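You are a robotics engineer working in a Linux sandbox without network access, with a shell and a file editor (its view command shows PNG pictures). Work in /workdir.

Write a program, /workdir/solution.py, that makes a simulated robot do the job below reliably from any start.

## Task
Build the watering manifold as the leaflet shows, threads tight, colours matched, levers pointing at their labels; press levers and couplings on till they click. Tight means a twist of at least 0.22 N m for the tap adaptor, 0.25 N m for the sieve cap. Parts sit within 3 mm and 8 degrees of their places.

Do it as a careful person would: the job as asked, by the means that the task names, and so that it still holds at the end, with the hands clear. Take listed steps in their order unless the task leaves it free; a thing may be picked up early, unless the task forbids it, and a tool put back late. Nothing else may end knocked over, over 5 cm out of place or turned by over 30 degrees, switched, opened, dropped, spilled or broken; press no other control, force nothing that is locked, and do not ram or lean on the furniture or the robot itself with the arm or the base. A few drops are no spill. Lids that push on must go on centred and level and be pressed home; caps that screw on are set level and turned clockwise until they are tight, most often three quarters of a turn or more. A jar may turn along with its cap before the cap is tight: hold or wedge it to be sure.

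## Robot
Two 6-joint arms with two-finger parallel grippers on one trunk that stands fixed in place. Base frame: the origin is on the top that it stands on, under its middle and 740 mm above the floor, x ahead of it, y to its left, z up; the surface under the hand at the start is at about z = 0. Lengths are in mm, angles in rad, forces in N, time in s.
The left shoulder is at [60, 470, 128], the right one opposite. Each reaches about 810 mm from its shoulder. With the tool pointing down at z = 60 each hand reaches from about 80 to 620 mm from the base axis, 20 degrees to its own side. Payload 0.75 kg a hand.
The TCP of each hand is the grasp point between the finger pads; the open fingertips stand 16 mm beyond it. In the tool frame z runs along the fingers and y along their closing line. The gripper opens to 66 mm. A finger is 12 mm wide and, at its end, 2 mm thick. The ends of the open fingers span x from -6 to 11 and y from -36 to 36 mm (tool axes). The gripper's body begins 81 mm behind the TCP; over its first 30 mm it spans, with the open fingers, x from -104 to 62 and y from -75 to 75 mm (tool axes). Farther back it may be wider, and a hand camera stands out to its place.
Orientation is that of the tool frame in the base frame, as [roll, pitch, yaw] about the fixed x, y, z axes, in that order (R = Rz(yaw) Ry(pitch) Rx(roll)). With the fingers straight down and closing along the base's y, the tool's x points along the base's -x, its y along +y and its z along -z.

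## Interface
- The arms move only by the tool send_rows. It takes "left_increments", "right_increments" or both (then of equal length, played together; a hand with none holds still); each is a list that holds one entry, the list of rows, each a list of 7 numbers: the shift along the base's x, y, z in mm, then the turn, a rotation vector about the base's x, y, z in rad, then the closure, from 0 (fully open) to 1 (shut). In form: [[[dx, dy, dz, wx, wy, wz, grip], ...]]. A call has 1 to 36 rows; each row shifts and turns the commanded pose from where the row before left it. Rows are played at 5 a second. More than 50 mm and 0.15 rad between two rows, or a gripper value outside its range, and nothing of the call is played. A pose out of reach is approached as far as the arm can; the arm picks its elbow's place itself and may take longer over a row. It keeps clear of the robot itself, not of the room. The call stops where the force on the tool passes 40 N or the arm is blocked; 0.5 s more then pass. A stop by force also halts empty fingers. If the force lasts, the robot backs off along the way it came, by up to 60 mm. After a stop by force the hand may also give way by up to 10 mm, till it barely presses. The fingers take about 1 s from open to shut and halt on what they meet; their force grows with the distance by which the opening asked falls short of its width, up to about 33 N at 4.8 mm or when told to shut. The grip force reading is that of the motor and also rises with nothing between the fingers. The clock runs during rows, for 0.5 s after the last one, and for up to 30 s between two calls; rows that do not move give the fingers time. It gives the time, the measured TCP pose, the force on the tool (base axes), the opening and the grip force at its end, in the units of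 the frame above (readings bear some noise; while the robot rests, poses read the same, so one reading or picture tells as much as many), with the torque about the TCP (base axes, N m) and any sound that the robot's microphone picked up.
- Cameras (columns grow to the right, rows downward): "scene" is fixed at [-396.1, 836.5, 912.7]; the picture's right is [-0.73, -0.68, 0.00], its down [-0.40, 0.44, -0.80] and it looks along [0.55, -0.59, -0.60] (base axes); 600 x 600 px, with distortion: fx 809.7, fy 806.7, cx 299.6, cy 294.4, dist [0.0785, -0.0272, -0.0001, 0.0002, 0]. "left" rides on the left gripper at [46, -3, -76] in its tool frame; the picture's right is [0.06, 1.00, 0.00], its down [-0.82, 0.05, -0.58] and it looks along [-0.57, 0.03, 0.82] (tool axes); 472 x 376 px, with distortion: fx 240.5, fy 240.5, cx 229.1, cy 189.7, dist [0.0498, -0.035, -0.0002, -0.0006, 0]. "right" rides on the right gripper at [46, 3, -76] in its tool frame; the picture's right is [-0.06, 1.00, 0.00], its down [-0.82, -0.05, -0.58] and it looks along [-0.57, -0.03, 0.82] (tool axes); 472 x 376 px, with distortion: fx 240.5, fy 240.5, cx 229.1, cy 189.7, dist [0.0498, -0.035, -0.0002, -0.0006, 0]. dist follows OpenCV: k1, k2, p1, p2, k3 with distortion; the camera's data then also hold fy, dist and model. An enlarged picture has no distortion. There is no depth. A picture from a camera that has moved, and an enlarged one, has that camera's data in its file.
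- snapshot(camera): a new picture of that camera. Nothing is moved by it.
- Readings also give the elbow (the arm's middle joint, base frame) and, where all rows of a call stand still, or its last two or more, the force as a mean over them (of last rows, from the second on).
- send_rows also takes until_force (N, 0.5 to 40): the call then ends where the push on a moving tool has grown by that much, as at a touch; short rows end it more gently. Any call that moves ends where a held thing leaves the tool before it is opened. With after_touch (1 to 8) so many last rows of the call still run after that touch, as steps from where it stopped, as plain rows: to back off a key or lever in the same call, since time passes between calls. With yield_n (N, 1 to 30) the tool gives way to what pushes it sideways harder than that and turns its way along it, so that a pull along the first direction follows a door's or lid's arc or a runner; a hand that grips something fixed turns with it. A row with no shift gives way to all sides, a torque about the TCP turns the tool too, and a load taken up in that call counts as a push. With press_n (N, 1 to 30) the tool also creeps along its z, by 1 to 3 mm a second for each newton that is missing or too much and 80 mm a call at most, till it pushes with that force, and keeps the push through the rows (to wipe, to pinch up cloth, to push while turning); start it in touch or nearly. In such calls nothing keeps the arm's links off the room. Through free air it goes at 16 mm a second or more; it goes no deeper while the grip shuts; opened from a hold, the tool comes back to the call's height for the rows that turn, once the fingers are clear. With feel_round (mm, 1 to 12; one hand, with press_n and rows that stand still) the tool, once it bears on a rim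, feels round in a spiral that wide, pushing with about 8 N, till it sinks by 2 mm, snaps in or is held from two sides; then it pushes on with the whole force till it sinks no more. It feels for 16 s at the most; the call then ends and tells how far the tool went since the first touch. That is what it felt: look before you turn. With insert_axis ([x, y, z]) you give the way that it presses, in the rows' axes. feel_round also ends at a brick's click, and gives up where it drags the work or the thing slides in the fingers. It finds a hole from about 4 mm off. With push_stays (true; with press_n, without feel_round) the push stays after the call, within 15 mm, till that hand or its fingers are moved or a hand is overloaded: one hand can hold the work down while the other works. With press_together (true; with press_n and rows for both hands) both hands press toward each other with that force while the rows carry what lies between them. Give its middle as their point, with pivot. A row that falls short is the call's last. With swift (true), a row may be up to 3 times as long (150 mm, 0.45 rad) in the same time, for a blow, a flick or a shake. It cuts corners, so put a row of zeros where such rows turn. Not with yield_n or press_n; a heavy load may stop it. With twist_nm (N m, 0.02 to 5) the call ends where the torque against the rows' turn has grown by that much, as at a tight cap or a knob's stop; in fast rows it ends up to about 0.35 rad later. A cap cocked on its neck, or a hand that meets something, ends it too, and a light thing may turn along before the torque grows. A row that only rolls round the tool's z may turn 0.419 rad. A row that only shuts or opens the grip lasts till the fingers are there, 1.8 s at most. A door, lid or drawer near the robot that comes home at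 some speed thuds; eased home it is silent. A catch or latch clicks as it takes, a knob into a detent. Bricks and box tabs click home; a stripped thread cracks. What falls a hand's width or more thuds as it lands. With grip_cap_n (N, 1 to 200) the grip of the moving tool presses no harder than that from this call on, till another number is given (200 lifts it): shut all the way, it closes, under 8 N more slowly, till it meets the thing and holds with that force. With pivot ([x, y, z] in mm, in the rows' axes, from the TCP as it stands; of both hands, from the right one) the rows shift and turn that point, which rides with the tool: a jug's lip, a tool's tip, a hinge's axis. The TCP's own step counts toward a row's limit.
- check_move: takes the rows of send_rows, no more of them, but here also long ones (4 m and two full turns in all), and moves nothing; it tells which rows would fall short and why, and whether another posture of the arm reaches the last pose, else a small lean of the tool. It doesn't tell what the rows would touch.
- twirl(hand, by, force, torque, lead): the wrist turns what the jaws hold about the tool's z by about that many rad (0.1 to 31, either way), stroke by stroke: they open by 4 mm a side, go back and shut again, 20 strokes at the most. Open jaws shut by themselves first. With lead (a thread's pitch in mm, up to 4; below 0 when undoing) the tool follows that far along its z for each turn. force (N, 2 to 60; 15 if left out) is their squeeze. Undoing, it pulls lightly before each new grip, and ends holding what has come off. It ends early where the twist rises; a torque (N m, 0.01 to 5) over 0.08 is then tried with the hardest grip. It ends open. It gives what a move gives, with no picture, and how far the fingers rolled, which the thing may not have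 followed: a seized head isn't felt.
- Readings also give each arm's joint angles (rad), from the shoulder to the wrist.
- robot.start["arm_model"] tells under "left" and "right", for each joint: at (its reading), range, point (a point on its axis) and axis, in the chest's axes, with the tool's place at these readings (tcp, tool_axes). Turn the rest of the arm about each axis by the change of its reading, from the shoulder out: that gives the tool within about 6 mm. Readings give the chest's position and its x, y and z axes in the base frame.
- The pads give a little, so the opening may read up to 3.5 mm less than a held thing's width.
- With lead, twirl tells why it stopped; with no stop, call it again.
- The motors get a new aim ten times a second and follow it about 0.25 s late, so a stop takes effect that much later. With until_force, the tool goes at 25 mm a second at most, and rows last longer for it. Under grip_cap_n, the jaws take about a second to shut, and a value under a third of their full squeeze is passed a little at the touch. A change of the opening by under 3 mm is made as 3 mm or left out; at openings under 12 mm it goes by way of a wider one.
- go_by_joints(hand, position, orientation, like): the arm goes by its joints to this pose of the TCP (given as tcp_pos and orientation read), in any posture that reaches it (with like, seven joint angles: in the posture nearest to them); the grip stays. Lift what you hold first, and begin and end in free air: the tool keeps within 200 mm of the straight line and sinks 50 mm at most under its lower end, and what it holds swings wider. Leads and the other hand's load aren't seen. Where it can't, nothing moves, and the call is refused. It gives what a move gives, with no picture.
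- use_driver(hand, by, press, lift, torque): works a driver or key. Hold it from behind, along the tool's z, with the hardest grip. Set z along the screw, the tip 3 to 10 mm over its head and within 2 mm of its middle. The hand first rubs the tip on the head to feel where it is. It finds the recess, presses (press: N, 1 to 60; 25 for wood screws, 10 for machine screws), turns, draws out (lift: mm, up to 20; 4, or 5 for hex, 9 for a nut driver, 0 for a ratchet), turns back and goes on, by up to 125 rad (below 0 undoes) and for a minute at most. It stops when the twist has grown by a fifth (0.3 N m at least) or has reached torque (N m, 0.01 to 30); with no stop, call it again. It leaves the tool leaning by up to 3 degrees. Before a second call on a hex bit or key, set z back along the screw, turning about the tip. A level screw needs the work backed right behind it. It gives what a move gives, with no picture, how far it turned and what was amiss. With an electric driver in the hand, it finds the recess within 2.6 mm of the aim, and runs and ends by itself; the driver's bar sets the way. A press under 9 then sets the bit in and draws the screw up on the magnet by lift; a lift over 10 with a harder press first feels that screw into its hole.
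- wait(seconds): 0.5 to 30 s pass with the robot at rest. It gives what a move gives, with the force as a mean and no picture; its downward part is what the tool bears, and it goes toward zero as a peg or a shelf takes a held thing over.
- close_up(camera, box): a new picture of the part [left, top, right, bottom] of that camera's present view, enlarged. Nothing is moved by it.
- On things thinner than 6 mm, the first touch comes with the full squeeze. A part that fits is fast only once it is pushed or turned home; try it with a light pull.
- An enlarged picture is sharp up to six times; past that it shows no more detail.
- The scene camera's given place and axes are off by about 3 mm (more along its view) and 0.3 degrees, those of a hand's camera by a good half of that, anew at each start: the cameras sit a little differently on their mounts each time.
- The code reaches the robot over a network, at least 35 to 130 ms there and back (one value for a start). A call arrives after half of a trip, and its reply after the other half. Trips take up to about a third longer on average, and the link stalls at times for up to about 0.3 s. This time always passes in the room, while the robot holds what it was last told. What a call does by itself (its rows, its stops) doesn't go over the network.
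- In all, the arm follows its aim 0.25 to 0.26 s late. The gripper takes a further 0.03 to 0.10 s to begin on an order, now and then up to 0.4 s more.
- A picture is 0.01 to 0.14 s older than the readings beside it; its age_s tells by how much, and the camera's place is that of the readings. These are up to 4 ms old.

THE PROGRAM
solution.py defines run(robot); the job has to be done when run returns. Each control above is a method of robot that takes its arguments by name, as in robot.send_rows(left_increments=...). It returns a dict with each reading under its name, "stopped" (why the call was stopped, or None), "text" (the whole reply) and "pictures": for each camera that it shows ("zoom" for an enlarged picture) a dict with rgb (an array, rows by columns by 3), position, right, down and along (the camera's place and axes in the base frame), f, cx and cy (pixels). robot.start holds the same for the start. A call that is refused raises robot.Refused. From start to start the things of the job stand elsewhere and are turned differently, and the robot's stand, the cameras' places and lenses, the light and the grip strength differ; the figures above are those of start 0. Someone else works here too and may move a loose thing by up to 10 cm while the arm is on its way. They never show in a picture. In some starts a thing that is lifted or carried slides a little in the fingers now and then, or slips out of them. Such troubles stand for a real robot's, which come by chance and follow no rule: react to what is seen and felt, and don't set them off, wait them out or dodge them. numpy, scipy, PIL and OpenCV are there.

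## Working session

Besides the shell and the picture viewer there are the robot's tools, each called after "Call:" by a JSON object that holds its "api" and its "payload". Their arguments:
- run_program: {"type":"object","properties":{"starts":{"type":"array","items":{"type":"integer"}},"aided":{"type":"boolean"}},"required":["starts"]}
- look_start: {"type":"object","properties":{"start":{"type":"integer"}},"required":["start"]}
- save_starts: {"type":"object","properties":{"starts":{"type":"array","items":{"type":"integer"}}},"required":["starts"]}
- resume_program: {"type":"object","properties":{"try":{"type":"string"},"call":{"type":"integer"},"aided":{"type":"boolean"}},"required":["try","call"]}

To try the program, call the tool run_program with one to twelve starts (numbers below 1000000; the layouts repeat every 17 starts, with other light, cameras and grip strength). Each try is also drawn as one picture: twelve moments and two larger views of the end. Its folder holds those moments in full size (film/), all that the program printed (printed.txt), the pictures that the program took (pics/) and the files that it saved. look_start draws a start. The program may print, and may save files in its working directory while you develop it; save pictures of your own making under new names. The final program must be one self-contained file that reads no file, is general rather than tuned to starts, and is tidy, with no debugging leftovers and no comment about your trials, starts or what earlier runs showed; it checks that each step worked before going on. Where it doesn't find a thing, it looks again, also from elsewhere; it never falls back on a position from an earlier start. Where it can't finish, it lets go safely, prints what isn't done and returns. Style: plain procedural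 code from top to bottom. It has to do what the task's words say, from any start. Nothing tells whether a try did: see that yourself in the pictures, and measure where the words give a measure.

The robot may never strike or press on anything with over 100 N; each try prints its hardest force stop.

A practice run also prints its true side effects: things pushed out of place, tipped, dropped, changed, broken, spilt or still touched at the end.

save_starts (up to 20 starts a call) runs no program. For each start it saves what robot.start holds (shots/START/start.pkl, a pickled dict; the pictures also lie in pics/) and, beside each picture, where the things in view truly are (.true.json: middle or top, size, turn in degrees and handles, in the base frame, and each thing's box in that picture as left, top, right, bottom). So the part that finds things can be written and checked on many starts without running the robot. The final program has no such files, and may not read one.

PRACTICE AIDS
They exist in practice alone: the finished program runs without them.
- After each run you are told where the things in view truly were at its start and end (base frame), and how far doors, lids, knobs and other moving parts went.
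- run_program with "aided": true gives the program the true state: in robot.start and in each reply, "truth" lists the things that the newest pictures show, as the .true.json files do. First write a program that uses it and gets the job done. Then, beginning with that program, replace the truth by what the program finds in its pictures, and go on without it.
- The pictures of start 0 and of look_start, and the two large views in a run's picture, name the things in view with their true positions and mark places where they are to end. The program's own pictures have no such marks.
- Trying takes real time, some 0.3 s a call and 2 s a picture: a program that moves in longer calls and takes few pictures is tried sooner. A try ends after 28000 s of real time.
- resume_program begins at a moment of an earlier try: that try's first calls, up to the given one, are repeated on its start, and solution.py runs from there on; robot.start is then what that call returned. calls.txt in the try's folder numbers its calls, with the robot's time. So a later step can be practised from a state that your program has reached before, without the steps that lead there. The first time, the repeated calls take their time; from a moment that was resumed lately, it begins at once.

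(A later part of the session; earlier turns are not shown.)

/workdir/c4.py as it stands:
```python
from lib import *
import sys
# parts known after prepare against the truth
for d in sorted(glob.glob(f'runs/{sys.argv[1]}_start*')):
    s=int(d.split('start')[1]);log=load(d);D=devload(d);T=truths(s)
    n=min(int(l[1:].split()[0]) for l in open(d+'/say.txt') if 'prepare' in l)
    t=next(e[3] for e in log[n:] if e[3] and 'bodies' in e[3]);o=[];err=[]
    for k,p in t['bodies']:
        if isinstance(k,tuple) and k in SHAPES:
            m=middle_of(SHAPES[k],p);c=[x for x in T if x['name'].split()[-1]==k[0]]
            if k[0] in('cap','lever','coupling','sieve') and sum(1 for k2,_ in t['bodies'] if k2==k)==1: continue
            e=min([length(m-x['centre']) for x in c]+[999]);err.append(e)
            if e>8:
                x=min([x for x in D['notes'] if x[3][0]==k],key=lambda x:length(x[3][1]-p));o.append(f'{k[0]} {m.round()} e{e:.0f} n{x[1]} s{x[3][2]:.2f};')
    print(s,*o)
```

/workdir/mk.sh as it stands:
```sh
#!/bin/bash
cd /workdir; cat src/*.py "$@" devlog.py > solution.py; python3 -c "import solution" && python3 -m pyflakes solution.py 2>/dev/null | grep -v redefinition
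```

```bash
cd /workdir; cat src/d_arms.py; ./mk.sh; rm -rf src_026; cp -r src src_026; df -h . | tail -1; free -g
```

```text
# ---------------------------------------------------------------- the arms

JOINT_AXES = (Z, Y, Y, Z, Y, Z)
LINKS = np.array([(0, 0, 0), (60, 0, 300), (0, 0, 0), (0, 0, 300), (0, 0, 0), (0, 0, 200)], float)
# The joints' ranges for working, and how far beyond these they may go in passing.
LOWEST = np.array([-2.6, -1.6, 0.5, -2.0, 0.35, -2.85])
HIGHEST = np.array([2.6, 1.17, 2.85, 2.0, 2.15, 2.85])
SPARE = np.array([0.1, 0.02, 0.1, 0.3, 0.02, 0.15])
# How far each joint's aim must lead it before it moves, how far it droops, and its stiffness (N mm a rad).
FRICTION = np.array([2.0, 11.0, 5.5, 1.5, 1.5, 1.5]) * 1e-3
DROOP = np.array([0, -16, -8, 0, 0, 0]) * 1e-3
STIFFNESS = np.array([43, 265, 227, 10, 37, 10]) * 1e3
# An upward force reading (N) that the joints' friction alone doesn't give.
TOUCH = 6.5
# How far a travelling hand keeps from things, except near a tight start or goal.
BERTH = 25.0


class Trouble(Exception):
    """A step did not go as it should."""


def make_arm(robot, hand):
    chest = pose(robot.start["chest position"], np.transpose(robot.start["chest axes"]))
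    arm = SimpleNamespace(hand=hand, shoulder=apply(chest, robot.start["arm_model"][hand]["point"][1]),
                          errors=np.zeros(13), slack=np.zeros(6), opening=66.0, load=None)
    read(arm, robot.start)
    arm.first_reading, arm.keep_out = arm.reading, (KEEP_OUT, pose(arm.shoulder * [1, 1, 0]))
    arm.aim = arm.parking = pose(arm.shoulder * [1, 1, 0] + [250, 0, 280], DOWN)
    read(arm, robot.go_by_joints(hand=hand, position=arm.aim[:3, 3].tolist(), orientation=[np.pi, 0, np.pi]))
    return arm


def read(arm, reply):
    arm.reading = pose(reply[arm.hand + "_tcp_pos"],
                       Rotation.from_euler("xyz", reply[arm.hand + "_orientation"]).as_matrix())
    arm.joints = angles(arm, arm.reading)
    arm.width = reply[arm.hand + "_grip_width"]
    arm.push, arm.twist = reply[arm.hand + "_ft_force"][2], reply[arm.hand + "_moment"][2]


def links(arm, joints):
    """The tool's pose at these joint angles, and how each joint shifts the tool."""
    place, points, axes = pose(arm.shoulder), [], []
    for angle, axis, link in zip(joints, JOINT_AXES, LINKS):
        points.append(place[:3, 3])
        axes.append(place[:3, :3] @ axis)
        place = place @ pose(axes=turn(axis * angle)) @ pose(link)
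    return place, np.cross(axes, place[:3, 3] - points)


def tool_pose(arm, joints=None, errors=None):
    """Where the tool truly is: errors holds the joints' offsets, the camera's on its mount, and the height's."""
    joints, errors = arm.joints if joints is None else joints, arm.errors if errors is None else errors
    return shifted(links(arm, joints + errors[:6])[0], errors[12] * Z)


def mount(errors):
    return pose(errors[6:9], turn(errors[9:12]))


def angles(arm, tool):
    """The joint angles for a pose of the tool, with the elbow up."""
    wrist = apply(tool, -LINKS[5]) - arm.shoulder
    upper, lower, crook = length(LINKS[1]), length(LINKS[3]), np.arctan2(LINKS[1, 0], LINKS[1, 2])
    bend = np.arccos(np.clip((wrist @ wrist - upper ** 2 - lower ** 2) / (2 * upper * lower), -1, 1))
    slope = np.arctan2(length(wrist[:2]), wrist[2]) - np.arctan2(lower * np.sin(bend), upper + lower * np.cos(bend))
    rest = turn(-Y * (slope + bend)) @ turn(-Z * heading(wrist)) @ tool[:3, :3]
    return np.array([heading(wrist), slope - crook, bend + crook, heading(rest[:, 2]),
                     np.arccos(np.clip(rest[2, 2], -1, 1)), np.arctan2(rest[2, 1], -rest[2, 0])])


def joints_for(arm, tool):
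    """The joint readings at which the tool truly has this pose."""
    return angles(arm, shifted(tool, -arm.errors[12] * Z)) - arm.errors[:6]


def reachable(arm, tool, margin=0.0):
    joints = joints_for(arm, tool)
    return bool(((joints > LOWEST + margin) & (joints < HIGHEST - margin)).all())


def send(job, arm, aims, touching):
    """Leads the motors' aim through these joint angles, a row for each."""
    rows, marks, last = [], [], arm.joints + arm.slack
    droop = angles(arm, arm.aim) - last
    for aim in aims:
        here, arm.aim = arm.aim, links(arm, aim + droop)[0]
        step = np.append(arm.aim[:3, 3] - here[:3, 3], turn_of(arm.aim[:3, :3] @ here[:3, :3].T))
        count = int(max(length(step[:3]) / 48, length(step[3:]) / 0.145)) + 1
        rows += [(step / count).tolist() + [float(1 - arm.opening / 66)]] * count
        marks += list(np.linspace(last, aim, count + 1)[1:])
        last = aim
    for first in range(0, len(rows), 36):
        reply = job.robot.send_rows(**{arm.hand + "_increments": [rows[first:first + 36]]})
        read(arm, reply)
        for sound in re.findall("snap|click|pop", str(reply.get("heard"))):
            job.clicked = sound != "pop"
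        if reply["stopped"] or "out of reach" in reply["text"]:
            arm.aim, arm.slack = links(arm, arm.joints + DROOP)[0], np.zeros(6)
            raise Trouble(f"the {arm.hand} arm stopped: {reply['stopped'] or 'out of reach'}")
        lead = marks[min(first + 36, len(rows)) - 1] - arm.joints
        arm.slack = lead if touching or arm.push > TOUCH else np.clip(lead, -FRICTION, FRICTION)


def follow(job, arm, path, touching=False):
    """Moves the tool through these poses, each joint's aim leading it by what its friction takes."""
    joints, slack, aims = arm.joints, np.clip(arm.slack, -FRICTION, FRICTION), []
    for tool in path:
        change = joints_for(arm, tool) - joints
        moving = abs(change) > 6e-4
        joints, slack = joints + change * moving, np.where(moving, np.sign(change) * FRICTION, slack)
        aims.append(joints + slack)
    send(job, arm, aims, touching)


def blend(first, second, share):
    axes = turn(share * turn_of(second[:3, :3] @ first[:3, :3].T)) @ first[:3, :3]
    return pose(first[:3, 3] + share * (second[:3, 3] - first[:3, 3]), axes)


def paced(corners, pace):
    """Poses along straight legs through the corners, starting and ending gently, at most pace mm apart."""
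    legs = [max(length(b[:3, 3] - a[:3, 3]) / pace, length(turn_of(b[:3, :3] @ a[:3, :3].T)) / 0.12, 1e-6)
            for a, b in zip(corners, corners[1:])]
    count = int(sum(legs) + 2.2)
    speeds = np.minimum(np.minimum(np.arange(count) + 1, count - np.arange(count)) / 3, 1) * np.ones(count)
    places = np.interp(np.cumsum(speeds) / speeds.sum() * sum(legs), np.append(0, np.cumsum(legs)), range(len(corners)))
    starts = np.minimum(places.astype(int), len(legs) - 1)
    return [blend(corners[i], corners[i + 1], place - i) for i, place in zip(starts, places)]


def move(job, arm, goal, pace=20.0, touching=False):
    follow(job, arm, paced([tool_pose(arm), goal], pace), touching)


def creep(job, arm, goal, touching=False):
    """A small step toward a pose. The big joints stick, so the wrist makes up for their least changes."""
    goal = blend(tool_pose(arm), goal, 0.75)
    change = joints_for(arm, goal) - arm.joints
    change[:3] *= abs(change[:3]) > 0.002
    rest = goal[:3, 3] - tool_pose(arm, arm.joints + change)[:3, 3]
    change[3:5] += np.linalg.lstsq(links(arm, arm.joints)[1][3:5].T, rest, rcond=None)[0]
    follow(job, arm, [tool_pose(arm, arm.joints + change)] * 2, touching)


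def settle(job, arm, goal):
    """Brings the tool to a pose in free air, and corrects what it misses that by."""
    move(job, arm, goal)
    for _ in range(4):
        miss = apply(inverse(tool_pose(arm)), goal[:3, 3])
        if length(miss[:2]) < 1.0 and abs(miss[2]) < 1.5 or arm.push > TOUCH:
            return
        creep(job, arm, goal)


def bearing(arm, tool, force):
    """The motors' aim with which the tool, held up at this pose, pushes down with this force."""
    joints = joints_for(arm, tool)
    give = links(arm, joints)[1] @ (-force * Z) / STIFFNESS
    return joints + give + np.clip(give * 4, -FRICTION, FRICTION)


def ease_off(job, arm):
    """Takes the push and the twist off what the tool touches, without ever pulling on it."""
    leads = np.linspace(arm.slack, np.clip(arm.slack, -FRICTION / 2, FRICTION / 2), 4)[1:]
    send(job, arm, arm.joints + leads, True)


def set_opening(job, arm, opening, touching=False):
    arm.opening = float(np.clip(opening, 0, 66))
    send(job, arm, [arm.joints + arm.slack], touching)


def gap(balls, bodies, limit=40.0):
    """How far these balls keep from the bodies, (solids, pose) each; below 0 where they reach into one."""
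    for solids, place in bodies:
        local, sizes = apply(inverse(place), balls[:, :3]), balls[:, 3]
        middles, radii = np.array([part["middle"] for part in solids]), np.array([part["radius"] for part in solids])
        near = cdist(middles, local) < radii[:, None] + sizes + max(limit, 0)
        for number in np.flatnonzero(near.any(1)):
            planes, rows = solids[number]["planes"], near[number]
            limit = min(limit, ((local[rows] @ planes[:, :3].T + planes[:, 3]).max(1) - sizes[rows]).min())
    return limit


def swept(balls, tools):
    """Balls that ride with the tool, at all these poses of it."""
    return np.vstack([np.column_stack([apply(tool, balls[:, :3]), balls[:, 3]]) for tool in tools])


def bodies_of(job, *without):
    """All that stands on the table, but for these parts and those in the hands."""
    skipped = list(without) + [arm.load for arm in job.arms.values()]
    parts = [(part.solids, part.place) for part in job.parts if not any(part is other for other in skipped)]
    return parts + list(job.fixtures.values())


def within_reach(arm, tool):
    """This pose or, where the arm can't pass through it, the least lean about the tool's tip at which it can; else None."""
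    axis = unit(np.cross(tool[:3, 2], tool[:3, 3] - arm.shoulder))
    leant = (pose(tool[:3, 3], turn(axis * lean) @ tool[:3, :3]) for lean in sorted(np.arange(-20, 21) / 40, key=abs))
    return next((near for near in leant if reachable(arm, near, -SPARE)), None)


def raised(arm, tool, height, way=Z):
    """The pose that lies this far along a way from the tool's, or as far as the arm's reach allows."""
    poses = (within_reach(arm, shifted(tool, way * step)) for step in np.arange(height, 0, -5))
    return next((up for up in poses if up is not None), tool)


def swing(arm, start, goal, height, radius):
    """The corners of a way that rises to a height, draws in to a radius about the shoulder and swings over; or None."""
    tops = [raised(arm, end, max(height - end[2, 3], 0)) for end in (start, goal)]
    polar = [np.array([heading(out), min(length(out[:2]), radius), max(out[2], height - arm.shoulder[2])])
             for out in (top[:3, 3] - arm.shoulder for top in tops)]
    spots = [arm.shoulder + [out * np.cos(angle), out * np.sin(angle), up] for angle, out, up in polar]
    inner = [within_reach(arm, pose(spot, top[:3, :3])) for spot, top in zip(spots, tops)]
    if any(corner is None for corner in inner):
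        return None
    joints, arc = [joints_for(arm, corner) for corner in inner], []
    for share in np.linspace(0, 1, int(max(abs(joints[1] - joints[0]) / [0.12, 0.25, 0.25, 0.4, 0.4, 0.4])) + 2):
        angle, out, up = polar[0] + share * (polar[1] - polar[0])
        axes = tool_pose(arm, joints[0] + share * (joints[1] - joints[0]))[:3, :3]
        arc.append(within_reach(arm, pose(arm.shoulder + [out * np.cos(angle), out * np.sin(angle), up], axes)))
    return None if any(corner is None for corner in arc) else [start, tops[0], *arc, tops[1], goal]


def travel(job, arm, goal):
    """Takes the hand, with what it holds, to a pose by the lowest and most direct way that is clear."""
    balls, bodies, start = hand_balls(max(arm.width, arm.opening)), bodies_of(job) + [arm.keep_out], tool_pose(arm)
    if arm.load:
        corners = apply(arm.load.in_hand, corners_of(arm.load.solids)[::7])
        balls = np.vstack([balls, np.column_stack([corners, np.ones(len(corners))])])
    at_ends = gap(swept(balls, [start, goal]), bodies) - 2
    best, best_room = None, -np.inf
    for height, radius in [(h, r) for h in (110, 150, 190, 230) for r in (900, 480, 400, 320)] + [(320, 400)]:
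        corners = best_room < BERTH and swing(arm, start, goal, height, radius)
        if corners:
            way = paced(corners, 18)
            from_ends = cdist([tool[:3, 3] for tool in way], [start[:3, 3], goal[:3, 3]]).min(1)
            passing = swept(balls, way)
            passing[:, 3] -= np.repeat(np.maximum(BERTH - at_ends - 0.2 * from_ends, 0), len(balls))
            room = gap(passing, bodies, BERTH)
            if room > best_room:
                best, best_room = corners, room
    if best is None or gap(swept(balls, paced(best, 18)), bodies, 0) < min(at_ends, 0):
        raise Trouble(f"no clear way for the {arm.hand} arm")
    follow(job, arm, paced(best, 36))


def park(job, arm):
    if length(arm.parking[:3, 3] - tool_pose(arm)[:3, 3]) > 40:
        travel(job, arm, arm.parking)


def take_turn(job, hand):
    """The arm that is to work next, with the other one out of its way."""
    park(job, job.arms[OTHER[hand]])
    return job.arms[hand]
/dev/vda        252G   11G   71G  13% /
               total        used        free      shared  buff/cache   available
Mem:               3           0           2           0           0           3
Swap:              0           0           0
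```

Call:
{"api": "run_program", "payload": {"starts": [204,206,207,208,212,217,219,220,223]}}

```text
start 204: the program ran to its end; ended at 2175 s after 1878 calls; force stops 0; side effects: none; picture: runs/026_start204/film.png
truly, at the start (base frame, mm): check valve middle [208.0, -115.0, 12.0], turned -118.0 degrees; check valve middle [193.0, 93.0, 12.0], turned -173.0 degrees; check valve middle [432.0, 262.0, 12.0], turned 110.0 degrees; check valve middle [432.0, 36.0, 12.0], turned -167.0 degrees; mesh sieve middle [377.0, 409.0, 23.0], turned 146.0 degrees; tap adaptor middle [210.0, -54.0, 22.0], turned 45.0 degrees; red hose coupling middle [428.0, -88.0, 15.0], turned 149.0 degrees; red tap lever middle [479.0, -344.0, 8.0], turned 122.0 degrees; tap adaptor middle [430.0, 190.0, 22.0], turned 44.0 degrees; yellow hose coupling middle [279.0, -493.0, 15.0], turned -122.0 degrees; yellow tap lever middle [393.0, -309.0, 8.0], turned -52.0 degrees; tap adaptor middle [597.0, 255.0, 22.0], turned 50.0 degrees; blue hose coupling middle [456.0, -257.0, 15.0], turned -100.0 degrees; blue tap lever middle [436.0, -497.0, 8.0], turned 25.0 degrees; tap adaptor middle [196.0, 397.0, 22.0], turned 156.0 degrees; orange hose coupling middle [447.0, -163.0, 15.0], turned 153.0 degrees
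truly, at the end (base frame, mm): check valve middle [358.0, -190.0, 66.0], turned 154.0 degrees; check valve middle [358.0, -125.0, 66.0], turned 122.0 degrees; mesh sieve middle [358.0, 85.0, 74.0], turned 108.0 degrees; tap adaptor middle [358.0, -60.0, 79.0], turned 9.0 degrees; red hose coupling middle [358.0, 5.0, 106.0], turned -38.0 degrees; red tap lever middle [280.0, 5.0, 44.0], turned -91.0 degrees; tap adaptor middle [358.0, -125.0, 79.0], turned 63.0 degrees; yellow hose coupling middle [358.0, -60.0, 106.0], turned 121.0 degrees; yellow tap lever middle [280.0, -60.0, 44.0], turned -90.0 degrees; tap adaptor middle [358.0, -190.0, 79.0], turned -112.0 degrees; blue hose coupling middle [358.0, -125.0, 106.0], turned -41.0 degrees; blue tap lever middle [280.0, -125.0, 44.0], turned -91.0 degrees; tap adaptor middle [358.0, 5.0, 79.0], turned 140.0 degrees; orange hose coupling middle [358.0, -190.0, 106.0], turned -44.0 degrees; orange tap lever middle [280.0, -190.0, 44.0], turned -90.0 degrees; sieve cap middle [358.0, 85.0, 88.0], turned -116.0 degrees
The manifold is built.

start 206: the program ran to its end; ended at 2033 s after 1651 calls; force stops 0; side effects: none; picture: runs/026_start206/film.png
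truly, at the start (base frame, mm): check valve middle [140.0, -173.0, 12.0], turned 70.0 degrees; check valve middle [79.0, -163.0, 12.0], turned 90.0 degrees; check valve middle [330.0, 304.0, 12.0], turned -9.0 degrees; check valve middle [308.0, 159.0, 12.0], turned -52.0 degrees; mesh sieve middle [464.0, 167.0, 23.0], turned -96.0 degrees; tap adaptor middle [391.0, -145.0, 22.0], turned -36.0 degrees; red hose coupling middle [295.0, -461.0, 15.0], turned 54.0 degrees; red tap lever middle [214.0, -464.0, 8.0], turned 102.0 degrees; tap adaptor middle [539.0, 176.0, 22.0], turned 153.0 degrees; yellow hose coupling middle [374.0, -642.0, 15.0], turned 93.0 degrees; yellow tap lever middle [24.0, -327.0, 8.0], turned -121.0 degrees; tap adaptor middle [130.0, 258.0, 22.0], turned -78.0 degrees; blue hose coupling middle [260.0, -558.0, 15.0], turned 114.0 degrees; blue tap lever middle [252.0, -642.0, 8.0], turned -168.0 degrees; tap adaptor middle [268.0, 100.0, 22.0], turned 55.0 degrees; orange hose coupling middle [384.0, -264.0, 15.0], turned 180.0 degrees
truly, at the end (base frame, mm): mesh sieve middle [308.0, -65.0, 74.0], turned -141.0 degrees; tap adaptor middle [308.0, -145.0, 79.0], turned 112.0 degrees; red hose coupling middle [308.0, -145.0, 106.0], turned -67.0 degrees; red tap lever middle [230.0, -145.0, 44.0], turned -89.0 degrees; tap adaptor middle [308.0, -340.0, 79.0], turned 53.0 degrees; yellow hose coupling middle [308.0, -210.0, 106.0], turned -45.0 degrees; yellow tap lever middle [230.0, -210.0, 44.0], turned -89.0 degrees; tap adaptor middle [308.0, -275.0, 79.0], turned -130.0 degrees; blue hose coupling middle [308.0, -275.0, 106.0], turned -67.0 degrees; blue tap lever middle [230.0, -275.0, 44.0], turned -90.0 degrees; tap adaptor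 middle [308.0, -210.0, 79.0], turned 72.0 degrees; orange hose coupling middle [308.0, -340.0, 106.0], turned -31.0 degrees; orange tap lever middle [230.0, -340.0, 44.0], turned -90.0 degrees; sieve cap middle [308.0, -65.0, 88.0], turned -54.0 degrees; clay plant pot middle [348.0, 420.0, 70.0], turned -90.0 degrees; leaflet middle [538.0, -157.0, 133.0], turned -90.0 degrees
The manifold is built.

start 207: the program ran to its end; ended at 1941 s after 1586 calls; force stops 0; side effects: none; picture: runs/026_start207/film.png
truly, at the start (base frame, mm): check valve middle [414.0, -70.0, 12.0], turned 90.0 degrees; check valve middle [105.0, 40.0, 12.0], turned -47.0 degrees; check valve middle [321.0, 274.0, 12.0], turned -145.0 degrees; check valve middle [139.0, -31.0, 12.0], turned 24.0 degrees; mesh sieve middle [221.0, 305.0, 23.0], turned 113.0 degrees; tap adaptor middle [111.0, -104.0, 22.0], turned -79.0 degrees; red hose coupling middle [127.0, -294.0, 15.0], turned -104.0 degrees; red tap lever middle [280.0, -384.0, 8.0], turned 17.0 degrees; tap adaptor middle [68.0, 311.0, 22.0], turned -177.0 degrees; yellow hose coupling middle [389.0, -238.0, 15.0], turned -65.0 degrees; yellow tap lever middle [254.0, -314.0, 8.0], turned -165.0 degrees; tap adaptor middle [500.0, 283.0, 22.0], turned 31.0 degrees; blue hose coupling middle [398.0, -160.0, 15.0], turned 167.0 degrees; blue tap lever middle [179.0, -579.0, 8.0], turned -53.0 degrees; tap adaptor middle [36.0, 105.0, 22.0], turned 157.0 degrees; orange hose coupling middle [369.0, -347.0, 15.0], turned 29.0 degrees
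truly, at the end (base frame, mm): check valve middle [307.0, -240.0, 66.0], turned 113.0 degrees; check valve middle [308.0, -46.0, 66.0], turned -78.0 degrees; tap adaptor middle [308.0, -45.0, 79.0], turned -130.0 degrees; red hose coupling middle [308.0, -45.0, 106.0], turned 12.0 degrees; red tap lever middle [230.0, -45.0, 44.0], turned -91.0 degrees; tap adaptor middle [308.0, -175.0, 79.0], turned -149.0 degrees; yellow hose coupling middle [308.0, -110.0, 106.0], turned -180.0 degrees; yellow tap lever middle [230.0, -110.0, 44.0], turned -91.0 degrees; tap adaptor middle [308.0, -240.0, 79.0], turned -24.0 degrees; blue hose coupling middle [308.0, -175.0, 106.0], turned -119.0 degrees; blue tap lever middle [230.0, -175.0, 44.0], turned -90.0 degrees; tap adaptor middle [308.0, -110.0, 79.0], turned 17.0 degrees; orange hose coupling middle [308.0, -240.0, 106.0], turned -80.0 degrees; orange tap lever middle [230.0, -240.0, 44.0], turned -92.0 degrees; sieve cap middle [308.0, 35.0, 88.0], turned -90.0 degrees; clay plant pot middle [348.0, 520.0, 70.0], turned -90.0 degrees
The manifold is built.

start 208: the program ran to its end; ended at 2005 s after 1677 calls; force stops 0; side effects: none; picture: runs/026_start208/film.png
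truly, at the start (base frame, mm): check valve middle [261.0, 228.0, 12.0], turned -57.0 degrees; check valve middle [141.0, 261.0, 12.0], turned -3.0 degrees; check valve middle [263.0, 325.0, 12.0], turned 95.0 degrees; check valve middle [443.0, 398.0, 12.0], turned 73.0 degrees; mesh sieve middle [377.0, 147.0, 23.0], turned -155.0 degrees; tap adaptor middle [178.0, 369.0, 22.0], turned -166.0 degrees; red hose coupling middle [384.0, -397.0, 15.0], turned -173.0 degrees; red tap lever middle [284.0, -451.0, 8.0], turned 54.0 degrees; tap adaptor middle [339.0, 278.0, 22.0], turned -43.0 degrees; yellow hose coupling middle [85.0, -252.0, 15.0], turned 8.0 degrees; yellow tap lever middle [248.0, -375.0, 8.0], turned 10.0 degrees; tap adaptor middle [130.0, 195.0, 22.0], turned 139.0 degrees; blue hose coupling middle [322.0, -330.0, 15.0], turned -67.0 degrees; blue tap lever middle [315.0, -552.0, 8.0], turned 116.0 degrees; tap adaptor middle [478.0, 159.0, 22.0], turned 140.0 degrees; orange hose coupling middle [160.0, -115.0, 15.0], turned -82.0 degrees
truly, at the end (base frame, mm): check valve middle [308.0, -110.0, 66.0], turned -72.0 degrees; check valve middle [308.0, -176.0, 66.0], turned 87.0 degrees; check valve middle [307.0, -241.0, 66.0], turned 8.0 degrees; mesh sieve middle [308.0, 35.0, 74.0], turned -150.0 degrees; tap adaptor middle [308.0, -240.0, 79.0], turned -170.0 degrees; red tap lever middle [230.0, -45.0, 44.0], turned -91.0 degrees; tap adaptor middle [308.0, -175.0, 79.0], turned -95.0 degrees; yellow tap lever middle [230.0, -110.0, 44.0], turned -92.0 degrees; blue hose coupling middle [308.0, -175.0, 106.0], turned 8.0 degrees; blue tap lever middle [230.0, -175.0, 44.0], turned -90.0 degrees; tap adaptor middle [308.0, -110.0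, 79.0], turned 23.0 degrees; orange hose coupling middle [308.0, -240.0, 106.0], turned -112.0 degrees; orange tap lever middle [230.0, -240.0, 44.0], turned -90.0 degrees; sieve cap middle [308.0, 35.0, 88.0], turned 71.0 degrees; clay plant pot middle [348.0, 520.0, 70.0], turned -90.0 degrees; seed tray middle [438.0, -710.0, 25.0], turned -3.0 degrees
The manifold is built.

start 212: the program ran to its end; ended at 1868 s after 1563 calls; force stops 0; side effects: none; picture: runs/026_start212/film.png
truly, at the start (base frame, mm): check valve middle [180.0, 116.0, 12.0], turned 108.0 degrees; check valve middle [220.0, 372.0, 12.0], turned 52.0 degrees; check valve middle [272.0, 282.0, 12.0], turned -59.0 degrees; check valve middle [216.0, 422.0, 12.0], turned 31.0 degrees; mesh sieve middle [381.0, 334.0, 23.0], turned -37.0 degrees; tap adaptor middle [404.0, 447.0, 22.0], turned 149.0 degrees; red hose coupling middle [492.0, -252.0, 15.0], turned 16.0 degrees; red tap lever middle [99.0, -235.0, 8.0], turned 13.0 degrees; tap adaptor middle [444.0, 40.0, 22.0], turned -163.0 degrees; yellow hose coupling middle [342.0, -187.0, 15.0], turned -151.0 degrees; yellow tap lever middle [98.0, -128.0, 8.0], turned 160.0 degrees; tap adaptor middle [447.0, 274.0, 22.0], turned 152.0 degrees; blue hose coupling middle [125.0, 46.0, 15.0], turned -60.0 degrees; blue tap lever middle [288.0, -332.0, 8.0], turned 93.0 degrees; tap adaptor middle [510.0, 453.0, 22.0], turned -67.0 degrees; orange hose coupling middle [386.0, -292.0, 15.0], turned 139.0 degrees
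truly, at the end (base frame, mm): check valve middle [358.0, 105.0, 66.0], turned -63.0 degrees; mesh sieve middle [358.0, 185.0, 74.0], turned -34.0 degrees; tap adaptor middle [358.0, 40.0, 79.0], turned -173.0 degrees; red hose coupling middle [358.0, 105.0, 106.0], turned 30.0 degrees; red tap lever middle [280.0, 105.0, 44.0], turned -89.0 degrees; tap adaptor middle [358.0, -25.0, 79.0], turned 118.0 degrees; yellow hose coupling middle [358.0, 40.0, 106.0], turned -20.0 degrees; yellow tap lever middle [280.0, 40.0, 44.0], turned -92.0 degrees; tap adaptor middle [358.0, -90.0, 79.0], turned 164.0 degrees; blue hose coupling middle [358.0, -25.0, 106.0], turned 28.0 degrees; blue tap lever middle [280.0, -25.0, 44.0], turned -91.0 degrees; tap adaptor middle [358.0, 105.0, 79.0], turned -27.0 degrees; orange hose coupling middle [358.0, -90.0, 106.0], turned 136.0 degrees; orange tap lever middle [280.0, -90.0, 44.0], turned -90.0 degrees; sieve cap middle [358.0, 185.0, 88.0], turned 106.0 degrees; clay plant pot middle [398.0, 670.0, 70.0], turned -90.0 degrees
The manifold is built.

start 217: the program ran to its end; ended at 1963 s after 1585 calls; force stops 0; side effects: none; picture: runs/026_start217/film.png
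truly, at the start (base frame, mm): check valve middle [191.0, 50.0, 12.0], turned -131.0 degrees; check valve middle [225.0, 383.0, 12.0], turned -143.0 degrees; check valve middle [423.0, 221.0, 12.0], turned 101.0 degrees; mesh sieve middle [61.0, 279.0, 23.0], turned -138.0 degrees; tap adaptor middle [430.0, 107.0, 22.0], turned -81.0 degrees; red hose coupling middle [196.0, -178.0, 15.0], turned 166.0 degrees; red tap lever middle [413.0, -248.0, 8.0], turned 110.0 degrees; tap adaptor middle [422.0, 319.0, 22.0], turned 173.0 degrees; yellow hose coupling middle [389.0, -325.0, 15.0], turned -142.0 degrees; yellow tap lever middle [335.0, -206.0, 8.0], turned 86.0 degrees; tap adaptor middle [289.0, 476.0, 22.0], turned -86.0 degrees; blue hose coupling middle [445.0, 36.0, 15.0], turned 175.0 degrees; blue tap lever middle [168.0, -360.0, 8.0], turned -5.0 degrees; tap adaptor middle [340.0, 315.0, 22.0], turned -177.0 degrees; orange hose coupling middle [406.0, -181.0, 15.0], turned -169.0 degrees; orange tap lever middle [222.0, -286.0, 8.0], turned 41.0 degrees
truly, at the end (base frame, mm): check valve middle [358.0, 105.0, 66.0], turned 100.0 degrees; tap adaptor middle [358.0, -25.0, 79.0], turned -90.0 degrees; red hose coupling middle [358.0, 105.0, 106.0], turned 165.0 degrees; red tap lever middle [280.0, 105.0, 44.0], turned -89.0 degrees; tap adaptor middle [358.0, 105.0, 79.0], turned 117.0 degrees; yellow hose coupling middle [358.0, 40.0, 106.0], turned 10.0 degrees; yellow tap lever middle [280.0, 40.0, 44.0], turned -90.0 degrees; tap adaptor middle [358.0, 40.0, 79.0], turned -141.0 degrees; blue hose coupling middle [358.0, -25.0, 106.0], turned 156.0 degrees; blue tap lever middle [280.0, -25.0, 44.0], turned -90.0 degrees; tap adaptor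 middle [358.0, -90.0, 79.0], turned 91.0 degrees; orange hose coupling middle [358.0, -90.0, 106.0], turned 159.0 degrees; orange tap lever middle [280.0, -90.0, 44.0], turned -91.0 degrees; sieve cap middle [358.0, 185.0, 88.0], turned -153.0 degrees; clay plant pot middle [398.0, 670.0, 70.0], turned -90.0 degrees; seed tray middle [488.0, -560.0, 25.0], turned -3.0 degrees
The manifold is built.

start 219: the program ran to its end; ended at 1783 s after 1559 calls; force stops 0; side effects: none; picture: runs/026_start219/film.png
truly, at the start (base frame, mm): check valve middle [198.0, 500.0, 12.0], turned 26.0 degrees; check valve middle [425.0, 142.0, 12.0], turned 102.0 degrees; check valve middle [42.0, 77.0, 12.0], turned -174.0 degrees; check valve middle [169.0, 163.0, 12.0], turned 8.0 degrees; mesh sieve middle [376.0, 308.0, 23.0], turned -61.0 degrees; tap adaptor middle [186.0, 406.0, 22.0], turned 58.0 degrees; red hose coupling middle [377.0, -77.0, 15.0], turned 15.0 degrees; red tap lever middle [363.0, -147.0, 8.0], turned 152.0 degrees; tap adaptor middle [165.0, 332.0, 22.0], turned -177.0 degrees; yellow hose coupling middle [468.0, -347.0, 15.0], turned -124.0 degrees; yellow tap lever middle [243.0, -181.0, 8.0], turned 16.0 degrees; tap adaptor middle [267.0, 534.0, 22.0], turned 9.0 degrees; blue hose coupling middle [133.0, -59.0, 15.0], turned -130.0 degrees; blue tap lever middle [121.0, -264.0, 8.0], turned -117.0 degrees; tap adaptor middle [295.0, 296.0, 22.0], turned -6.0 degrees; orange hose coupling middle [118.0, -196.0, 15.0], turned 92.0 degrees
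truly, at the end (base frame, mm): check valve middle [308.0, -25.0, 66.0], turned 44.0 degrees; mesh sieve middle [307.0, 185.0, 74.0], turned -61.0 degrees; tap adaptor middle [308.0, 105.0, 79.0], turned 45.0 degrees; red hose coupling middle [308.0, 105.0, 106.0], turned 141.0 degrees; red tap lever middle [230.0, 105.0, 44.0], turned -90.0 degrees; tap adaptor middle [308.0, -25.0, 79.0], turned -163.0 degrees; yellow hose coupling middle [308.0, 40.0, 106.0], turned -127.0 degrees; yellow tap lever middle [230.0, 40.0, 44.0], turned -91.0 degrees; tap adaptor middle [308.0, 40.0, 79.0], turned 111.0 degrees; blue hose coupling middle [308.0, -25.0, 106.0], turned -65.0 degrees; blue tap lever middle [230.0, -25.0, 44.0], turned -91.0 degrees; tap adaptor middle [308.0, -90.0, 79.0], turned -69.0 degrees; orange hose coupling middle [308.0, -90.0, 106.0], turned -130.0 degrees; orange tap lever middle [230.0, -90.0, 44.0], turned -90.0 degrees; sieve cap middle [308.0, 185.0, 88.0], turned 148.0 degrees; clay plant pot middle [348.0, 670.0, 70.0], turned -90.0 degrees
The manifold is built.

start 220: the program ran to its end; ended at 1837 s after 1482 calls; force stops 0; side effects: none; picture: runs/026_start220/film.png
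truly, at the start (base frame, mm): check valve middle [422.0, 400.0, 12.0], turned -108.0 degrees; check valve middle [258.0, 386.0, 12.0], turned -21.0 degrees; check valve middle [328.0, 244.0, 12.0], turned -14.0 degrees; mesh sieve middle [249.0, 328.0, 23.0], turned -60.0 degrees; tap adaptor middle [394.0, 268.0, 22.0], turned -23.0 degrees; red hose coupling middle [449.0, -258.0, 15.0], turned 165.0 degrees; red tap lever middle [329.0, -277.0, 8.0], turned 114.0 degrees; tap adaptor middle [416.0, 68.0, 22.0], turned -1.0 degrees; yellow hose coupling middle [124.0, -169.0, 15.0], turned -169.0 degrees; yellow tap lever middle [259.0, -232.0, 8.0], turned -93.0 degrees; tap adaptor middle [199.0, 486.0, 22.0], turned 39.0 degrees; blue hose coupling middle [432.0, -177.0, 15.0], turned -95.0 degrees; blue tap lever middle [308.0, -338.0, 8.0], turned 108.0 degrees; tap adaptor middle [481.0, 464.0, 22.0], turned 23.0 degrees; orange hose coupling middle [155.0, -235.0, 15.0], turned 74.0 degrees; orange tap lever middle [423.0, -373.0, 8.0], turned 13.0 degrees
truly, at the end (base frame, mm): check valve middle [308.0, 55.0, 66.0], turned -21.0 degrees; check valve middle [308.0, -76.0, 66.0], turned 53.0 degrees; mesh sieve middle [309.0, 135.0, 74.0], turned -59.0 degrees; tap adaptor middle [308.0, -10.0, 79.0], turned -25.0 degrees; red hose coupling middle [308.0, 55.0, 106.0], turned -133.0 degrees; red tap lever middle [230.0, 55.0, 44.0], turned -92.0 degrees; tap adaptor middle [308.0, -75.0, 79.0], turned -50.0 degrees; yellow hose coupling middle [308.0, -10.0, 106.0], turned -57.0 degrees; yellow tap lever middle [230.0, -10.0, 44.0], turned -90.0 degrees; tap adaptor middle [308.0, -140.0, 79.0], turned 11.0 degrees; blue hose coupling middle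 [308.0, -75.0, 106.0], turned -68.0 degrees; blue tap lever middle [230.0, -75.0, 44.0], turned -92.0 degrees; tap adaptor middle [308.0, 55.0, 79.0], turned 60.0 degrees; orange hose coupling middle [308.0, -140.0, 106.0], turned 134.0 degrees; orange tap lever middle [230.0, -140.0, 44.0], turned -91.0 degrees; sieve cap middle [308.0, 135.0, 88.0], turned -21.0 degrees
The manifold is built.

start 223: the program ran to its end; ended at 2105 s after 1796 calls; force stops 0; side effects: none; picture: runs/026_start223/film.png
truly, at the start (base frame, mm): check valve middle [140.0, -173.0, 12.0], turned 70.0 degrees; check valve middle [79.0, -163.0, 12.0], turned 90.0 degrees; check valve middle [330.0, 304.0, 12.0], turned -9.0 degrees; check valve middle [308.0, 159.0, 12.0], turned -52.0 degrees; mesh sieve middle [464.0, 167.0, 23.0], turned -96.0 degrees; tap adaptor middle [391.0, -145.0, 22.0], turned -36.0 degrees; red hose coupling middle [295.0, -461.0, 15.0], turned 54.0 degrees; red tap lever middle [214.0, -464.0, 8.0], turned 102.0 degrees; tap adaptor middle [539.0, 176.0, 22.0], turned 153.0 degrees; yellow hose coupling middle [374.0, -642.0, 15.0], turned 93.0 degrees; yellow tap lever middle [24.0, -327.0, 8.0], turned -121.0 degrees; tap adaptor middle [130.0, 258.0, 22.0], turned -78.0 degrees; blue hose coupling middle [260.0, -558.0, 15.0], turned 114.0 degrees; blue tap lever middle [252.0, -642.0, 8.0], turned -168.0 degrees; tap adaptor middle [268.0, 100.0, 22.0], turned 55.0 degrees; orange hose coupling middle [384.0, -264.0, 15.0], turned 180.0 degrees
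truly, at the end (base frame, mm): mesh sieve middle [308.0, -65.0, 74.0], turned -143.0 degrees; tap adaptor middle [308.0, -145.0, 79.0], turned 109.0 degrees; red hose coupling middle [308.0, -145.0, 106.0], turned -72.0 degrees; red tap lever middle [230.0, -145.0, 44.0], turned -90.0 degrees; tap adaptor middle [308.0, -340.0, 79.0], turned 150.0 degrees; yellow hose coupling middle [308.0, -210.0, 106.0], turned -65.0 degrees; yellow tap lever middle [230.0, -210.0, 44.0], turned -89.0 degrees; tap adaptor middle [308.0, -275.0, 79.0], turned -129.0 degrees; blue hose coupling middle [308.0, -275.0, 106.0], turned 46.0 degrees; blue tap lever middle [230.0, -275.0, 44.0], turned -90.0 degrees; tap adaptor middle [308.0, -210.0, 79.0], turned -3.0 degrees; orange hose coupling middle [308.0, -340.0, 106.0], turned -24.0 degrees; orange tap lever middle [230.0, -340.0, 44.0], turned -90.0 degrees; sieve cap middle [308.0, -65.0, 88.0], turned -6.0 degrees; clay plant pot middle [348.0, 420.0, 70.0], turned -90.0 degrees; leaflet middle [538.0, -157.0, 133.0], turned -90.0 degrees
The manifold is built.
```

```bash
cd /workdir; export OMP_NUM_THREADS=1; grep -h -c . runs/026_*/say.txt; grep -E "PRINT|CRASH|!!" runs/026_*/say.txt | cut -c1-220; python3 c4.py 026 2>&1 | tail -60
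```

```text
334
285
271
301
258
274
268
249
319
runs/026_start204/say.txt:[1298 1502s] PRINT lever of the red outlet: the lever doesn't go onto its seat
runs/026_start204/say.txt:[1878 2175s] PRINT The manifold is built.
runs/026_start206/say.txt:[1013 1261s] PRINT adaptor of the orange outlet: the adaptor is no longer where it was
runs/026_start206/say.txt:[1651 2033s] PRINT The manifold is built.
runs/026_start207/say.txt:[1586 1941s] PRINT The manifold is built.
runs/026_start208/say.txt:[1677 2005s] PRINT The manifold is built.
runs/026_start212/say.txt:[434 531s] PRINT adaptor of the blue outlet: the adaptor is no longer where it was
runs/026_start212/say.txt:[1563 1868s] PRINT The manifold is built.
runs/026_start217/say.txt:[1236 1521s] PRINT coupling of the blue outlet: the hand doesn't get down to the coupling
runs/026_start217/say.txt:[1508 1864s]    !! stopped in row 4 (left hand): the held thing left the tool; the commanded pose is now the measured one
runs/026_start217/say.txt:[1508 1864s] PRINT coupling of the red outlet: the left arm stopped: stopped in row 4 (left hand): the held thing left the tool; the commanded pose is now the measured one
runs/026_start217/say.txt:[1585 1963s] PRINT The manifold is built.
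runs/026_start219/say.txt:[1170 1328s] PRINT lever of the red outlet: the lever is no longer where it was
runs/026_start219/say.txt:[1559 1783s] PRINT The manifold is built.
runs/026_start220/say.txt:[1215 1505s] PRINT coupling of the yellow outlet: the coupling is no longer where it was
runs/026_start220/say.txt:[1482 1837s] PRINT The manifold is built.
runs/026_start223/say.txt:[1612 1881s]    !! stopped in row 19 (right hand): the held thing left the tool; the commanded pose is now the measured one
runs/026_start223/say.txt:[1612 1881s] PRINT coupling of the blue outlet: the right arm stopped: stopped in row 19 (right hand): the held thing left the tool; the commanded pose is now the measured one
runs/026_start223/say.txt:[1796 2105s] PRINT The manifold is built.
204
206
207
208
212
217
219 adaptor [163. 332.  23.] e78 n87 s0.80;
220
223
```

View /workdir/runs/026_start206/film.png

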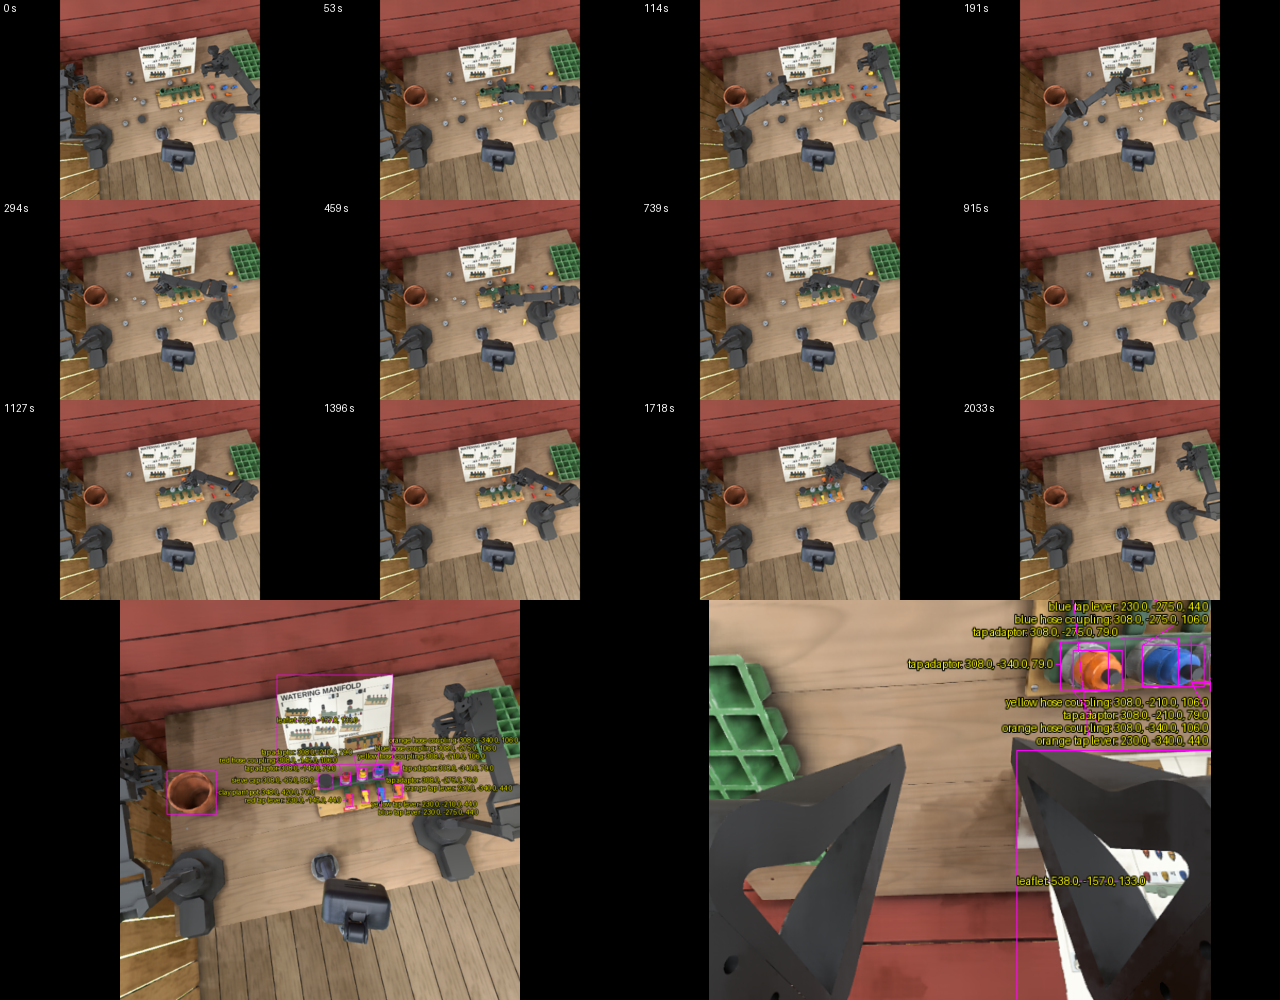

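```bash
cd /workdir; grep -n -B32 -A14 "doesn't go onto" runs/026_start204/say.txt | cut -c1-230
```

```text
154-[1186 1406s] sight_seat   [1.96 0.73 0.75] 0.63
155-[1194 1414s] sink   h 8.2 [-61.32  98.84  44.15] off [0.62 0.55] 12.0
156-[1197 1417s] look_in_hand   True [-1.65 -1.06 20.69] [-0.15 -0.   -0.99] 0.76
157-[1198 1417s] sight_seat   [1.69 0.46 0.56] 0.62
158-[1205 1424s] sink   h 10.5 [-63.96  99.39  46.3 ] off [0.4  1.19] 9.8
159-[1208 1426s] look_in_hand   True [-1.84 -0.99 20.52] [-0.15 -0.   -0.99] 0.8
160-[1209 1426s] sight_seat   [2.14 0.4  0.63] 0.64
161-[1213 1430s] sink   h 10.1 [-63.14  98.28  45.99] off [-0.2  -0.58] 9.2
162-[1216 1432s] look_in_hand   True [-1.79 -1.19 20.54] [-0.15 -0.   -0.99] 0.83
163-[1217 1432s] sight_seat   [2.09 0.33 0.48] 0.62
164-[1222 1438s] sink   h 10.7 [-62.16  96.87  46.35] off [0.63 0.09] 7.6
165-[1225 1440s] look_in_hand   True [-1.75 -0.82 20.53] [-0.15 -0.   -0.99] 0.82
166-[1226 1440s] sight_seat   [2.05 0.54 0.72] 0.62
167-[1233 1447s] sink   h 9.9 [-62.86  97.77  45.81] off [ 0.2  -0.34] 12.7
168-[1236 1449s] look_in_hand   True [-1.56 -0.96 20.2 ] [-0.15 -0.   -0.99] 0.83
169-[1237 1449s] sight_seat   [2.28 0.56 0.66] 0.64
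170-[1243 1455s] sink   h 10.5 [-59.57  98.13  46.33] off [ 1.09 -0.08] 10.7
171-[1246 1458s] look_in_hand   True [-1.73 -1.28 20.48] [-0.15 -0.   -0.99] 0.83
172-[1247 1458s] sight_seat   [1.94 0.62 0.67] 0.6
173-[1255 1466s] sink   h 10.3 [-64.89  99.16  46.16] off [0.19 0.87] 8.5
174-[1258 1468s] look_in_hand   True [-1.71 -1.   20.5 ] [-0.15 -0.   -0.99] 0.81
175-[1259 1468s] sight_seat   [1.81 0.59 0.4 ] 0.65
176-[1264 1473s] sink   h 10.6 [-61.88  99.36  46.19] off [-0.07  0.08] 10.7
177-[1267 1475s] look_in_hand   True [-1.62 -0.99 20.23] [-0.15 -0.   -0.99] 0.83
178-[1268 1475s] sight_seat   [1.96 0.62 0.65] 0.57
179-[1277 1484s] sink   h 10.6 [-64.07  97.66  46.45] off [0.26 0.6 ] 8.8
180-[1280 1486s] look_in_hand   True [-1.28 -0.91 20.5 ] [-0.15 -0.   -0.99] 0.82
181-[1281 1486s] sight_seat   [2.15 0.4  0.22] 0.64
182-[1286 1491s] sink   h 11.0 [-60.99  96.17  46.35] off [ 0.48 -0.46] 9.8
183-[1289 1494s] look_in_hand   True [-1.67 -1.1  20.28] [-0.15 -0.   -0.99] 0.83
184-[1290 1494s] sight_seat   [1.89 0.57 0.64] 0.63
185-[1296 1500s] sink   h 11.2 [-63.96 100.3   47.02] off [0.52 0.79] 10.9
186:[1298 1502s] PRINT lever of the red outlet: the lever doesn't go onto its seat
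187-[1301 1510s] look_in_hand   True [ 0.86  0.2  22.24] [ 0.02 -0.   -1.  ] 0.94
188-[1305 1514s] sink   h -1.4 [-171.49   19.49   -1.4 ] off [0.63 1.93] 7.2
189-[1308 1517s] put_down [187.   -74.96   0.  ]
190-[1311 1521s] recover []
191-[1311 1521s] choose ===== lever of the red outlet [187.65 -73.09   0.  ] {'left': [0.0, -0.25, 0.25], 'right': [0.0, -0.25, 0.25]}
192-[1318 1527s] pick right [187.12 -73.05  -0.84] w 19.2 q [ 1.28  0.37  1.79 -0.05  0.97  1.27]
193-[1320 1528s] look_in_hand   True [-0.81  0.26 19.94] [ 0.01  0.   -1.  ] 0.97
194-[1322 1534s] look_in_hand   True [-0.74 -1.05 20.64] [-0. -0. -1.] 0.76
195-[1324 1536s] look_in_hand   True [-2.73 -0.82 22.9 ] [ 0.05 -0.   -1.  ] 0.69
196-[1325 1536s] sight_seat   [1.69 0.46 0.63] 0.61
197-[1333 1544s] sink   h 6.4 [-64.61  99.97  42.27] off [-1.46  1.65] 9.5
198-[1336 1546s] look_in_hand   True [-1.27 -0.81 21.38] [ 0.06 -0.   -1.  ] 0.91
199-[1337 1546s] sight_seat   [1.5  0.15 0.48] 0.6
200-[1348 1557s] sink   h -1.0 [-63.51  98.25  34.69] off [-0.09  0.48] 13.3
```

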